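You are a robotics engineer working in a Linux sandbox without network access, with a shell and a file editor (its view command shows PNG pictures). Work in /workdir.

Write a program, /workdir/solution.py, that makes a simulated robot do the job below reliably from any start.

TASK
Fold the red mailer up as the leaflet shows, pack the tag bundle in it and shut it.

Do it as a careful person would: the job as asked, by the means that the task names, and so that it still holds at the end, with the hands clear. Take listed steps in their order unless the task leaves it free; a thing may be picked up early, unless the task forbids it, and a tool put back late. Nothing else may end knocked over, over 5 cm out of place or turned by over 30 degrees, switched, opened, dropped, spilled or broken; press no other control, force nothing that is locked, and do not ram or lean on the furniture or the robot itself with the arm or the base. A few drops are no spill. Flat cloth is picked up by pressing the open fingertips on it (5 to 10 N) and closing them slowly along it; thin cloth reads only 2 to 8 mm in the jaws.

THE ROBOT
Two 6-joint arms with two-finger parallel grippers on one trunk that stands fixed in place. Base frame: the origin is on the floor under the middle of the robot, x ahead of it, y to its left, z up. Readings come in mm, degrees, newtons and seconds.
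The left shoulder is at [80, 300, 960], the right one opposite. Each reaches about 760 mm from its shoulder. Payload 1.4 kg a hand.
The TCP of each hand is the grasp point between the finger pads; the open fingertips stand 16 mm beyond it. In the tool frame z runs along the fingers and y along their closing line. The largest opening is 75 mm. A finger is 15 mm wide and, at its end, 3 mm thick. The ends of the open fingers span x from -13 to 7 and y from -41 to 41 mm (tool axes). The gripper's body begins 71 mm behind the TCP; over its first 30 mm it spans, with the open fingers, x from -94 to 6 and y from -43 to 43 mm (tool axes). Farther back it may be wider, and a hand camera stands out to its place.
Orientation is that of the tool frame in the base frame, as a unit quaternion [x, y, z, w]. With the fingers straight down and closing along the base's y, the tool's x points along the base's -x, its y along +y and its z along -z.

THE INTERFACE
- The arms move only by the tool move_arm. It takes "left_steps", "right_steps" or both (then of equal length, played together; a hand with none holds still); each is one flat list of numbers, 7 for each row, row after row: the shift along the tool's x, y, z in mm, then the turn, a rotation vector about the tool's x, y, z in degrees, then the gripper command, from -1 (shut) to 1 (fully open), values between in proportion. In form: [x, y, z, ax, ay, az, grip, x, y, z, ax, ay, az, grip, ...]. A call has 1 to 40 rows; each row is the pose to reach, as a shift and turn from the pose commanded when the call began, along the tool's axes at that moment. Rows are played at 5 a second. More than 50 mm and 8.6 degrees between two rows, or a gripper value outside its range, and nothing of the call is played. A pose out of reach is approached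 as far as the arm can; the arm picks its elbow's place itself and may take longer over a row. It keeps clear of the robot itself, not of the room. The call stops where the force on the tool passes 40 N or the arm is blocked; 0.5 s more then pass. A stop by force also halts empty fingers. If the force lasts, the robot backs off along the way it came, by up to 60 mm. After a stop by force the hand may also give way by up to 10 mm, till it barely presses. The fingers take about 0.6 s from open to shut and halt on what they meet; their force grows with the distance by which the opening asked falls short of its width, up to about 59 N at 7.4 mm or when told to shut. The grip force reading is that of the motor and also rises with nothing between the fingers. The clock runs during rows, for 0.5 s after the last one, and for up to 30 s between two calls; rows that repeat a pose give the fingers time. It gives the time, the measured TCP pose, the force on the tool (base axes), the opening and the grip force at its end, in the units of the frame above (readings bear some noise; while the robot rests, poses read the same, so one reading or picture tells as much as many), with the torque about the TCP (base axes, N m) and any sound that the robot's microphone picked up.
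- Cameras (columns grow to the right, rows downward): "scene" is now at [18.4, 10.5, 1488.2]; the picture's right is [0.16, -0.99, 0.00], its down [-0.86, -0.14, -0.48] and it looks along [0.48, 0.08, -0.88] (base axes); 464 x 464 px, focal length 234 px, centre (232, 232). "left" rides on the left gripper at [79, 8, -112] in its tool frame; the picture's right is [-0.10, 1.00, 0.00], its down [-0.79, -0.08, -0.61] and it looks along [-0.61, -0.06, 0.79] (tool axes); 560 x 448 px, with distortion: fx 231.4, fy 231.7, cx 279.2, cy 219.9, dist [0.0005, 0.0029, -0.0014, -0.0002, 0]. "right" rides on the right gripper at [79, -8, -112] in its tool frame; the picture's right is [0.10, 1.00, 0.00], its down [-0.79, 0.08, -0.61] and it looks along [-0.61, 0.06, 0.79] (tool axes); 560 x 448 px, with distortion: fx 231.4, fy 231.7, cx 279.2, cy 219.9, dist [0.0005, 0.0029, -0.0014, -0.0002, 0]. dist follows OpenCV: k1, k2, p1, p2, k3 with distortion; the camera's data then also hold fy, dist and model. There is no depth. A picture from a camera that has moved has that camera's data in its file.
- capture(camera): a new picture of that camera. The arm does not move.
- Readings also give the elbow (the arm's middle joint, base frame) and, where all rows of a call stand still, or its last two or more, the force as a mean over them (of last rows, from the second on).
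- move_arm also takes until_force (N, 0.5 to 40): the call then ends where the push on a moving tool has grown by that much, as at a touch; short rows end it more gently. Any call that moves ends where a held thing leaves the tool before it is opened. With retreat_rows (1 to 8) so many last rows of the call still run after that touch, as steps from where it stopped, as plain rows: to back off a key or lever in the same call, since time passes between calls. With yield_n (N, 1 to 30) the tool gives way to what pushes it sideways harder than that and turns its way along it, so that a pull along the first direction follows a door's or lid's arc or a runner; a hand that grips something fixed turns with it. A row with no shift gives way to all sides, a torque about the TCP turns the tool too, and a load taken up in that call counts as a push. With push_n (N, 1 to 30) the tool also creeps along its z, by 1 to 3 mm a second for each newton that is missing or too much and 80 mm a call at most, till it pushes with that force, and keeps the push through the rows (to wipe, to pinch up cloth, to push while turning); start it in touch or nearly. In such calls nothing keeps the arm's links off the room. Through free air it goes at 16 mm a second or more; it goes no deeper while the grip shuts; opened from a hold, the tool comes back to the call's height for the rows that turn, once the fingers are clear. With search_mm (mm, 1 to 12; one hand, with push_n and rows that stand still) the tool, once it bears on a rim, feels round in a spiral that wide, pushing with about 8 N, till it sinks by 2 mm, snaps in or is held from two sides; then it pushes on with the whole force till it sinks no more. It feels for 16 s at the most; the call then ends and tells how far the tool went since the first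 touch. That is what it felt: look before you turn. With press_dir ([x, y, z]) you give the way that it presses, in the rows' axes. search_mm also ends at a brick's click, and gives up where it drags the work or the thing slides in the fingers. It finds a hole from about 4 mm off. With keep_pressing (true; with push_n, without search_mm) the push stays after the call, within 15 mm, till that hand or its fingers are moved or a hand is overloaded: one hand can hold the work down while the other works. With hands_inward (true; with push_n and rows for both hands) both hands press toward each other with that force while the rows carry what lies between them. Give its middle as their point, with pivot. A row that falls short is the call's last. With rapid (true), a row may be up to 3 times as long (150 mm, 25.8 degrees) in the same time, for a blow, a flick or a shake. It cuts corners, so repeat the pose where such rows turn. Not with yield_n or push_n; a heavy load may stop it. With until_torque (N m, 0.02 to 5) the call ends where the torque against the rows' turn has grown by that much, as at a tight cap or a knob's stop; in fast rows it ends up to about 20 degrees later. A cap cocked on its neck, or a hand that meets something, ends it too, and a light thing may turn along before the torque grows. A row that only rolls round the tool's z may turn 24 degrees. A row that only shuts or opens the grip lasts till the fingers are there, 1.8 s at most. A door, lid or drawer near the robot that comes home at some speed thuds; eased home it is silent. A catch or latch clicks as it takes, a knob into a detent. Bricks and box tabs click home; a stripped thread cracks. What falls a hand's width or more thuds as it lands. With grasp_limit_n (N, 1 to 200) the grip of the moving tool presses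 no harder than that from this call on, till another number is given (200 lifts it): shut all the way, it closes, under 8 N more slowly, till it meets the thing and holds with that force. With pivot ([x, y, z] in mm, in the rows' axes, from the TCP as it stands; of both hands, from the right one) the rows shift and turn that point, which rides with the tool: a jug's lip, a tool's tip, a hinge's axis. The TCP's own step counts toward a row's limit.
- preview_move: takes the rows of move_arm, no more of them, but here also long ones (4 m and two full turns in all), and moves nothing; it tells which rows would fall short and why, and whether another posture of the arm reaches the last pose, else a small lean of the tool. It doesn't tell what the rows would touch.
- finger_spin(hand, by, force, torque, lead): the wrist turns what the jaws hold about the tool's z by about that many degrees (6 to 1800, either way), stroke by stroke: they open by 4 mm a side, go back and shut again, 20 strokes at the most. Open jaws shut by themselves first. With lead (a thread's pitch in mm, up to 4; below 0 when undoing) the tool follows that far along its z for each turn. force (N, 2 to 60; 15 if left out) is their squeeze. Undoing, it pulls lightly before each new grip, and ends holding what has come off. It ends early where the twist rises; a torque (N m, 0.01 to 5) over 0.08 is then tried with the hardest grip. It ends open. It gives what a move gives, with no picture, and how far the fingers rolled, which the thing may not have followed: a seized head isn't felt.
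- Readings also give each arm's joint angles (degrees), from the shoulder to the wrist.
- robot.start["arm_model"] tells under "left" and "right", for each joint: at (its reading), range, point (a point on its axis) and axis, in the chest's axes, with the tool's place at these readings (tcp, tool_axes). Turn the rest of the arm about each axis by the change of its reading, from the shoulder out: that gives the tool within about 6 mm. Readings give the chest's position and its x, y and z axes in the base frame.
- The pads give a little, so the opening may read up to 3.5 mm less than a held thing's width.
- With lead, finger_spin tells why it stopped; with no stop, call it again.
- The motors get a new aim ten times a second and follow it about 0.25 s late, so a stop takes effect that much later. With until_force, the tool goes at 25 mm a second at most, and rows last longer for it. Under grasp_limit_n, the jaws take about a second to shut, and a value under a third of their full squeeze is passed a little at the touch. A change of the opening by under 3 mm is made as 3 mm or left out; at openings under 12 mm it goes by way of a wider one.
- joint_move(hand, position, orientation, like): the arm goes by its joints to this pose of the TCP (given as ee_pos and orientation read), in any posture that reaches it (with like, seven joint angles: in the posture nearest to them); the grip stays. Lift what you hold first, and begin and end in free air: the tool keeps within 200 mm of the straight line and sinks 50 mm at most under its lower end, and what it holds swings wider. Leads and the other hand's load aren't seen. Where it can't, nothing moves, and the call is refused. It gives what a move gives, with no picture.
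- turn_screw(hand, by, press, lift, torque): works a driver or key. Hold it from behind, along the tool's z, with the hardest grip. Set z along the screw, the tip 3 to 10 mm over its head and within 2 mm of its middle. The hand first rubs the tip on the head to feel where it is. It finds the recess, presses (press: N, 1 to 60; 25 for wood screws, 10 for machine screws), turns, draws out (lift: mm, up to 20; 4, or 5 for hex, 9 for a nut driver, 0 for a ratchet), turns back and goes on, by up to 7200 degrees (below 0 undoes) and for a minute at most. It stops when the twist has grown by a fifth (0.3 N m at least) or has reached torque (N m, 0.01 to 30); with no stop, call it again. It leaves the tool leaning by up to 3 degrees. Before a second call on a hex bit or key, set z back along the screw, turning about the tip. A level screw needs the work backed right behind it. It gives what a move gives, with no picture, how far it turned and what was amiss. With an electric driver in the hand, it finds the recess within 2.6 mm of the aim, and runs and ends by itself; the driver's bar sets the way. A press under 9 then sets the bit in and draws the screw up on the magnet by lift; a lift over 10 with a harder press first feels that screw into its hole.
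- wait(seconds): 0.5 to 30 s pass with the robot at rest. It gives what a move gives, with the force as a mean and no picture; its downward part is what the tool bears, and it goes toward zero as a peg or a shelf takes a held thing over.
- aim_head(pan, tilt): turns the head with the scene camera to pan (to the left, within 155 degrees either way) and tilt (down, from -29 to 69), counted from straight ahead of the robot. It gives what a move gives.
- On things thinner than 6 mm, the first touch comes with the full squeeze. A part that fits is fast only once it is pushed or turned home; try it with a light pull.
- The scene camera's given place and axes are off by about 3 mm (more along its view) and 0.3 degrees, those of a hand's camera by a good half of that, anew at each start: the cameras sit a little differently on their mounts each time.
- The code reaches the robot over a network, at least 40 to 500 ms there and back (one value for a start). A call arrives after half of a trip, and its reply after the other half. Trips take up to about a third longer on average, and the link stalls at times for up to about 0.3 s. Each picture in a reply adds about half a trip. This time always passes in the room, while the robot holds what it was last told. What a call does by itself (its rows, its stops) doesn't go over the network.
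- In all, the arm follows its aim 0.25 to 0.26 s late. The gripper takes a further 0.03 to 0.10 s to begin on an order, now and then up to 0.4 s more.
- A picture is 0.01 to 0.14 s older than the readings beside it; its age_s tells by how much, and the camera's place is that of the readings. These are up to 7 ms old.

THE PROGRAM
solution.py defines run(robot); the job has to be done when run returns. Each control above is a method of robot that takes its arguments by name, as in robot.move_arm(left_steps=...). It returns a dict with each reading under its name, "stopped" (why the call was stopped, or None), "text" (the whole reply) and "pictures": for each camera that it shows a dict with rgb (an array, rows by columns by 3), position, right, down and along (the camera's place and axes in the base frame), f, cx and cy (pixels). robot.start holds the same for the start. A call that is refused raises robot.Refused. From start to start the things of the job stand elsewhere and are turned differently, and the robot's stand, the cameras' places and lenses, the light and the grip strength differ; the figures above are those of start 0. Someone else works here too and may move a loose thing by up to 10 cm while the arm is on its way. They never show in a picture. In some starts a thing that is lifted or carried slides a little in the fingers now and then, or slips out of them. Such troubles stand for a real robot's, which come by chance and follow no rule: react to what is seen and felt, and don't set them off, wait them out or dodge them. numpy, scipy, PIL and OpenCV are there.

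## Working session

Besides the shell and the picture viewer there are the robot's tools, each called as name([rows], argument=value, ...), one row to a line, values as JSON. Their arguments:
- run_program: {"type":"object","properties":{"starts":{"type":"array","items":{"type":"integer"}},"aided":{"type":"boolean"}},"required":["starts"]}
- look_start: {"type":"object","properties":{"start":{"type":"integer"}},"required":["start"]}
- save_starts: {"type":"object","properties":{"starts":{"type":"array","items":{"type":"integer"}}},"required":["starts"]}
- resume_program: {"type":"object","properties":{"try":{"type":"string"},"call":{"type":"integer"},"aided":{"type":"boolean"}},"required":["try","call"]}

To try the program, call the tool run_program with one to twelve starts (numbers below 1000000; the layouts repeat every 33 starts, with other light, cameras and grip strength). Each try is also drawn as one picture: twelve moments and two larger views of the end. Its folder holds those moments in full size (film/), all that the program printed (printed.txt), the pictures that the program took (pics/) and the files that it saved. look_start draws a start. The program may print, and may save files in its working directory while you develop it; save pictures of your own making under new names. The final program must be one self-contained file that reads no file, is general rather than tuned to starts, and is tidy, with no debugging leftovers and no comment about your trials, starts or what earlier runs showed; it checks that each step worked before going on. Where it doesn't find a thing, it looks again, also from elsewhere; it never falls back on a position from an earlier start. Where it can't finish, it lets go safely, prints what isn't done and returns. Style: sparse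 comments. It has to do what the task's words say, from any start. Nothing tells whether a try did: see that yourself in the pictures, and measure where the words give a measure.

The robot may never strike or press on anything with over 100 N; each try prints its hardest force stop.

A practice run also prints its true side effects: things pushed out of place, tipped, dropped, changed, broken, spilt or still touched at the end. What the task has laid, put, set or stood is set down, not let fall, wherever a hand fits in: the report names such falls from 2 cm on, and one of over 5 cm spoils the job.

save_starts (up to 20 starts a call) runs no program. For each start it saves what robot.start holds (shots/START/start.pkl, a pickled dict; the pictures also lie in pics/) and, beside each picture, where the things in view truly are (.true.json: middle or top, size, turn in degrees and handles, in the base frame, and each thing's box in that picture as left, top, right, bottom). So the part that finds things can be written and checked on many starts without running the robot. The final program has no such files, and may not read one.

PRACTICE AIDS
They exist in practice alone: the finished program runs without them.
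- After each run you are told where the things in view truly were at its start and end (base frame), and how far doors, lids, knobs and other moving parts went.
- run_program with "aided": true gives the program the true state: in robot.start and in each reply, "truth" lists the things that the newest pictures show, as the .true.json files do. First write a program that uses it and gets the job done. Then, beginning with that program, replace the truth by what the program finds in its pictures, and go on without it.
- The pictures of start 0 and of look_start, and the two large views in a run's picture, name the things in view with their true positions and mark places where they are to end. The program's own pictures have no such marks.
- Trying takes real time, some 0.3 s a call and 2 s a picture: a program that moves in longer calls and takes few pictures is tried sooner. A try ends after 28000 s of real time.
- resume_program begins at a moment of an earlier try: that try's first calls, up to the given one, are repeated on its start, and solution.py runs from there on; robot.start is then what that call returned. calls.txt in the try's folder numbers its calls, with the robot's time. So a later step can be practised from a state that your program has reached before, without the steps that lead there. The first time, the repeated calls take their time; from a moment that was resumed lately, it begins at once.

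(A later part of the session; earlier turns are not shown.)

```bash
cd /workdir && cat dev/zeval.py dev/zsee.py && sed -n '1,200p' dev/c_view.py
```

```text
import sys,glob; sys.path.insert(0,'/workdir/dev')
from zsee import *
def cover2(f):
    pieces=[card_points(f.mailer, only=[n]) for n in PANELS]; tot=0
    for v in f.views:
        near=cv2.dilate(v.red.astype(np.uint8),np.ones((3,3),np.uint8),iterations=1 if v.camera=='scene' else 2)
        tot+=(v.paint(pieces)*(v.red*1.0-(near==0))*(v.hidden==0)).sum()*np.sum((f.mailer.origin-v.position)**2)/v.focal.prod()
    return tot
for p in sorted(sum((glob.glob(a) for a in sys.argv[1:]),[])):
    d=load(p)
    if len(d['guesses'])<2: continue
    F=[Fit(d['views'],d['box'].but(g),d['doubt']) for g in d['guesses']]
    keys=[k for k in CREASES if any(k in g for g in d['guesses'])]
    c1=np.array([f.merit() for f in F]); c2=np.array([cover2(f) for f in F]); sh=np.array([f.share for f in F])
    A=np.array([[f.mailer.angles[k] for k in keys] for f in F])
    if np.ptp(A,axis=0).max()<6: continue
    print(p[5:],d['who'],''.join(v.camera[0] for v in d['views']),'true',[round(d['seen'].get(k,-99)) for k in keys],' | '.join(f"{a.round().astype(int)} {100*x/c1.max():.0f} {100*y/c2.max():.0f} {s:.2f}" for a,x,y,s in zip(A,c1,c2,sh)))
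import sys,pickle; sys.path.insert(0,'/workdir')
from lib import *
np.set_printoptions(precision=1,suppress=True,linewidth=200)
def short(n): return n if isinstance(n,str) else 'LR'[n[1]>0]+''.join(w[0] for w in n[0].split())
def unpack(d):
    v=View(dict(rgb=cv2.imdecode(d['jpg'],1),right=d['axes'][:,0],down=d['axes'][:,1],along=d['axes'][:,2],position=d['position'],f=d['focal'][0],fy=d['focal'][1],cx=d['centre'][0],cy=d['centre'][1],dist=d['dist']))
    v.hidden=np.unpackbits(d['hidden'])[:v.red.size].reshape(v.red.shape); v.camera=d['camera']; return v
def load(p):
    d=pickle.load(open(p,'rb')); d['views']=[unpack(v) for v in d['views']]; d['box']=Mailer(d['place'],d['angles']); return d
def draw(v,m,size=420):
    img=v.rgb.astype(np.uint8).copy(); px=v.project(card_points(m)); c=np.nanmean(px,0); r=max(np.nanmax(np.abs(px-c))*1.25,30); r=min(r,300); k=size/(2*r)
    A=np.array([[k,0,size/2-k*c[0]],[0,k,size/2-k*c[1]]]); img=cv2.warpAffine(np.clip(img*1.5,0,255).astype(np.uint8),A,(size,size),flags=cv2.INTER_CUBIC)
    for p in outline(v,m)[2]: cv2.circle(img,tuple((A@np.r_[p,1]).astype(int)),1,(0,255,255),-1)
    return img
if __name__=='__main__':
    d=load(sys.argv[1]); ims=[]
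    for g in d['guesses'] or [{}]:
        f=Fit(d['views'],d['box'].but(g),d['doubt']); print({short(k):a for k,a in g.items()},f.mailer.place,f'{f.share:.2f}/{f.matched} cover {f.merit():.3f}',' '.join(f'{short(k)}={f.mailer.angles[k]:.0f}' for k in CREASES if k in d['loose']))
        ims.append(np.vstack([draw(v,f.mailer,320) for v in f.views]))
    print(d['true'],{short(k):a for k,a in d['seen'].items() if k in d['loose']})
    cv2.imwrite('v/a.png',np.hstack(ims)[...,::-1])


# ---------------------------------------------------------------- pictures

class View:
    """A picture with the place of its camera."""

    def __init__(self, picture):
        self.rgb = picture['rgb'].astype(np.float32)
        u, _, vt = np.linalg.svd(np.column_stack([picture[k] for k in ('right', 'down', 'along')]))
        self.position, self.axes = np.array(picture['position'], float), u @ vt
        self.focal = vec(picture['f'], picture.get('fy', picture['f']))
        self.centre = vec(picture['cx'], picture['cy'])
        self.dist = picture.get('dist', np.zeros(5))
        self.smooth = cv2.GaussianBlur(self.rgb, (0, 0), 0.5)
        self.red = reddish(self.smooth)
        self.hidden = np.zeros(self.red.shape, np.uint8)
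        self.doubt = 1.0, 0.15  # of its place, in mm and degrees

    def nudged(self, by):
        view = copy.copy(self)
        view.position, view.axes = self.position + by[:3], spin(by[3:6]) @ self.axes
        return view

    def project(self, points):
        c = (points - self.position) @ self.axes
        z = np.where(c[..., 2] > 15, c[..., 2], np.nan)
        x, y = c[..., 0] / z, c[..., 1] / z
        k1, k2, p1, p2, k3 = self.dist
        r2 = np.minimum(x * x + y * y, 4)
        k = 1 + r2 * (k1 + r2 * (k2 + r2 * k3))
        xy = np.stack([x * k + 2 * p1 * x * y + p2 * (r2 + 2 * x * x), y * k + p1 * (r2 + 2 * y * y) + 2 * p2 * x * y], -1)
        return xy * self.focal + self.centre

    def shows(self, px, margin=4):
        h, w = self.red.shape
        px = np.nan_to_num(px)
        inside = (px[..., 0] > margin) & (px[..., 0] < w - margin) & (px[..., 1] > margin) & (px[..., 1] < h - margin)
        return inside & (self.hidden[px[..., 1].clip(0, h - 1).astype(int), px[..., 0].clip(0, w - 1).astype(int)] == 0)

    def paint(self, pieces):
        """The pixels that convex pieces cover, each given by points."""
        mask = np.zeros(self.red.shape, np.uint8)
        for px in map(self.project, pieces):
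            px = px[np.isfinite(px[:, 0])]
            if len(px) > 2:
                cv2.fillConvexPoly(mask, cv2.convexHull(np.round(px * 8).astype(np.int32)), 1, shift=3)
        return mask

    def from_above(self, image, xs, ys, z=TABLE):
        """An image laid out on a level plane: rows along x, columns along y."""
        x, y = np.meshgrid(xs, ys, indexing='ij')
        px = np.nan_to_num(self.project(np.stack([x, y, np.full(x.shape, z)], -1)), nan=-9).astype(np.float32)
        return cv2.remap(image.astype(np.float32), px[..., 0], px[..., 1], cv2.INTER_LINEAR)

    def votes(self, mask):
        return (2.0 * mask - 1) * (self.hidden == 0)


def reddish(rgb):
    return (rgb[..., 0] > 1.8 * rgb[..., 1] + 4) & (rgb[..., 2] > 0.6 * rgb[..., 1] - 6)


def flat_labels():
    """Which panel each spot of the flat blank belongs to, four spots a millimetre."""
    labels = np.full((1920, 1920), 255, np.uint8)
    for k, outline in enumerate(OUTLINES.values()):
        cv2.fillPoly(labels, [np.round((outline[:, 1::-1] + 240) * 4).astype(np.int32)], k)
    return labels


def edge_points(step=3.5):
    """Points along each panel's outline: panel, point, outward normal."""
    rows = []
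    for k, outline in enumerate(OUTLINES.values()):
        for a, b in zip(outline, np.roll(outline, -1, axis=0)):
            count = int(np.linalg.norm(b - a) / step)
            rows += [[k, *a + (b - a) * (i + 0.5) / count, *unit(cross(b - a, UP))] for i in range(count)]
    rows = np.array([row for row in rows if abs(row[1]) < END - 1 or abs(row[2]) > 12])
    return rows[:, 0].astype(int), rows[:, 1:4], rows[:, 4:]


def carries(crease, name):
    return name is not None and (name == crease or carries(crease, PANELS[name][0]))


LABELS = flat_labels()
EDGE_PANEL, EDGE_POINT, EDGE_NORMAL = edge_points()
CARRIES = np.array([[carries(crease, name) for crease in CREASES] for name in PANELS])


def covered(mailer, eye, points):
    """Whether the rays from an eye through the points meet card."""
    met = np.zeros(len(points), bool)
    for k, name in enumerate(PANELS):
        start = mailer.local(eye, name)
        ray = mailer.local(points, name) - start
        far = (CARD / 2 - start[2]) / np.where(ray[:, 2] == 0, 1e-9, ray[:, 2])
        spot = np.round((start[:2] + far[:, None] * ray[:, :2] + 240) * 4).clip(0, 1919).astype(int)
        met |= (far > 0) & (LABELS[spot[:, 0], spot[:, 1]] == k)
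    return met


def outline(view, mailer):
    """The mailer's outline as a camera would see it: panels, points, pixels and outward directions in the picture."""
    R, t = (np.array(x)[EDGE_PANEL] for x in zip(*map(mailer.pose, PANELS)))
    P, N, Z = np.einsum('nij,nj->ni', R, EDGE_POINT) + t, np.einsum('nij,nj->ni', R, EDGE_NORMAL), R[:, :, 2]
    along, ray = np.cross(Z, N), P - view.position
    out = np.cross(along, ray)
    out *= (np.sign((out * N).sum(1)) / np.linalg.norm(out, axis=1))[:, None]
    pixel = np.linalg.norm(ray, axis=1, keepdims=True) / view.focal[0]
    free = ~covered(mailer, view.position, P + 0.6 * out) & ~covered(mailer, view.position, P + 3 * pixel * out)
    P = P + out * CARD / 2 * np.abs((Z * out).sum(1, keepdims=True))
    px = view.project(P)
    n = (view.project(P + along) - px)[:, ::-1] * (1, -1)
    n *= (np.sign((n * (view.project(P + out) - px)).sum(1)) / np.linalg.norm(n, axis=1))[:, None]
    ok = free & np.isfinite(n[:, 0]) & view.shows(px - 3 * n) & view.shows(px + 3 * n)
    return EDGE_PANEL[ok], P[ok], px[ok], n[ok]


def edge_offsets(view, px, n, reach):
    """How far out from each pixel the nearest border of the red lies; NaN where there is none."""
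    line = (px[:, None] + np.arange(-reach - 4, reach + 4.1, 0.5)[:, None] * n[:, None]).astype(np.float32)
    rgb = cv2.remap(view.smooth, line[..., 0], line[..., 1], cv2.INTER_LINEAR)
    red, green = reddish(rgb), rgb[..., 1]
    step = green[:, 4:] - green[:, :-4]
    a, b, c = step[:, 5:-7], step[:, 6:-6], step[:, 7:-5]
    found = (b >= a) & (b > c) & (b > 9) & (red[:, :-16] | red[:, 4:-12]) & ~red[:, 16:] & view.shows(line[:, 12:-4])
    found &= b > 0.6 * maximum_filter1d(step, 13, axis=1)[:, 6:-6]
    offsets = np.arange(-reach, reach + 0.1, 0.5) + 0.25 * (a - c) / np.minimum(a - 2 * b + c, -1e-3)
    offsets = np.where(found, offsets, np.nan)
    return offsets[np.arange(len(px)), np.nan_to_num(np.abs(offsets), nan=999).argmin(1)]


def slopes(view, mailer, panel, P, n):
    """How outline pixels move with the mailer's place and creases, and with the camera's place and the red's spread."""
    g = np.column_stack([((view.project(P + 0.1 * e) - view.project(P)) * n).sum(1) * 10 for e in np.eye(3)])

    def turning(axis, at):
        return np.radians((g * np.cross(axis, P - at)).sum(1))
    creases = [turning(mailer.way(*axis, 0, parent), mailer.at(*at, CARD / 2, parent)) for parent, at, axis, _ in map(PANELS.get, CREASES)]
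    return (np.column_stack([g[:, :2], turning(UP, mailer.origin), np.array(creases).T * CARRIES[panel]]),
            np.column_stack([-g, *[-turning(e, view.position) for e in np.eye(3)], np.ones(len(P))]))


class Fit:
    """The mailer and the cameras, moved from a guess till the outlines match the pictures."""

    def __init__(self, views, guess, doubt, reaches=(24, 24, 16, 16, 10, 6, 4, 3, 2)):
        size = len(doubt)
        prior = np.diag(1 / np.concatenate([doubt] + [[*np.repeat(view.doubt, 3), 0.3] for view in views]) ** 2)
        x, self.guess, self.mailer, self.views = np.zeros(len(prior)), guess, guess, list(views)
        for reach in reaches:
            H, pull, misses = prior.copy(), -prior @ x, []
            for k, view in enumerate(self.views):
                panel, P, px, n = outline(view, self.mailer)
                if len(P) < 3:
                    continue
                span = max(min(reach, int(reach * 1.6 * view.focal[0] / np.linalg.norm(P.mean(0) - view.position))), 2)
                miss = edge_offsets(view, px, n, span) - x[size + 7 * k + 6]
                ok = np.isfinite(miss)
                J = np.zeros((ok.sum(), len(x)))
                J[:, :size], J[:, size + 7 * k:size + 7 * k + 7] = slopes(view, self.mailer, panel[ok], P[ok], n[ok])
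                scale = max(span / 4, 0.6)
                weight = 1 / (scale ** 2 + miss[ok] ** 2)
                H += J.T * weight @ J
                pull += J.T * weight @ miss[ok]
                misses += list(miss)
            x += np.linalg.solve(H, pull)
            self.mailer = Mailer(guess.place + x[:3], {name: guess.angles[name] + d for name, d in zip(CREASES, x[3:size])})
            self.views = [view.nudged(x[size + 7 * k:]) for k, view in enumerate(views)]
        self.spread = np.linalg.inv(H)
        self.matched = int((np.abs(misses) < 1.2).sum())
        self.share = self.matched / max(len(misses), 1)

    def merit(self):
        """The red area that the fitted mailer explains, less the other area that it claims, weighted by the outline's match."""
        pieces = [card_points(self.mailer, only=[name]) for name in PANELS]
        return (1 + self.share) * sum((view.paint(pieces) * view.votes(view.red)).sum() * np.sum((self.mailer.origin - view.position) ** 2)
                                      / view.focal.prod() for view in self.views)


def doubts(place=(8, 8, 5), loose=()):
    return np.r_[place, [15 if name in loose else 2 if loose else 0.1 for name in CREASES]]


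def best_match(image, stamp, turns):
    """Row, column and turn at which a stamp covers most of an image's votes, with that sum."""
    best = -np.inf, None
    for turn in turns:
        score = cv2.filter2D(image, -1, stamp(turn), borderType=cv2.BORDER_CONSTANT)
        best = max(best, (score.max(), (*np.unravel_index(score.argmax(), score.shape), turn)), key=lambda x: x[0])
    return best


def stamp_of(pieces, step, radius, rim=0):
    size = int(radius / step)
    stamp = np.zeros((2 * size + 1, 2 * size + 1), np.uint8)
    for piece in pieces:
        cv2.fillConvexPoly(stamp, cv2.convexHull(np.round((piece[:, 1::-1] / step + size) * 8).astype(np.int32)), 1, shift=3)
```

```bash
cd /workdir && wc -l dev/*.py && cat mk.sh
```

```text
   127 dev/a_kin.py
   134 dev/b_model.py
   262 dev/c_view.py
   159 dev/d_arm.py
   109 dev/dbg.py
    67 dev/dry.py
    73 dev/e_room.py
    17 dev/edges.py
   115 dev/f_hands.py
    24 dev/fitb.py
    30 dev/fitc.py
   178 dev/g_eyes.py
   279 dev/h_move.py
   477 dev/k_job.py
    11 dev/layouts.py
    84 dev/m_run.py
     3 dev/mom.py
    60 dev/mosaic.py
    11 dev/off.py
    28 dev/ops.py
    16 dev/ortho.py
     2 dev/sub.py
    14 dev/t_flat.py
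    15 dev/vis0.py
     1 dev/x1.py
    16 dev/x2.py
    27 dev/x3.py
    17 dev/zeval.py
    21 dev/zsee.py
  2377 total
#!/bin/bash
# mk.sh X.py [state.pk]
cd /workdir; cat dev/[a-m]_*.py > lib.py; cat lib.py dev/dbg.py > solution.py
if [ -n "$2" ]; then echo "STATE='$(base64 -w0 $2)'" >> solution.py; fi
cat "$1" >> solution.py; python3 -m py_compile solution.py
```

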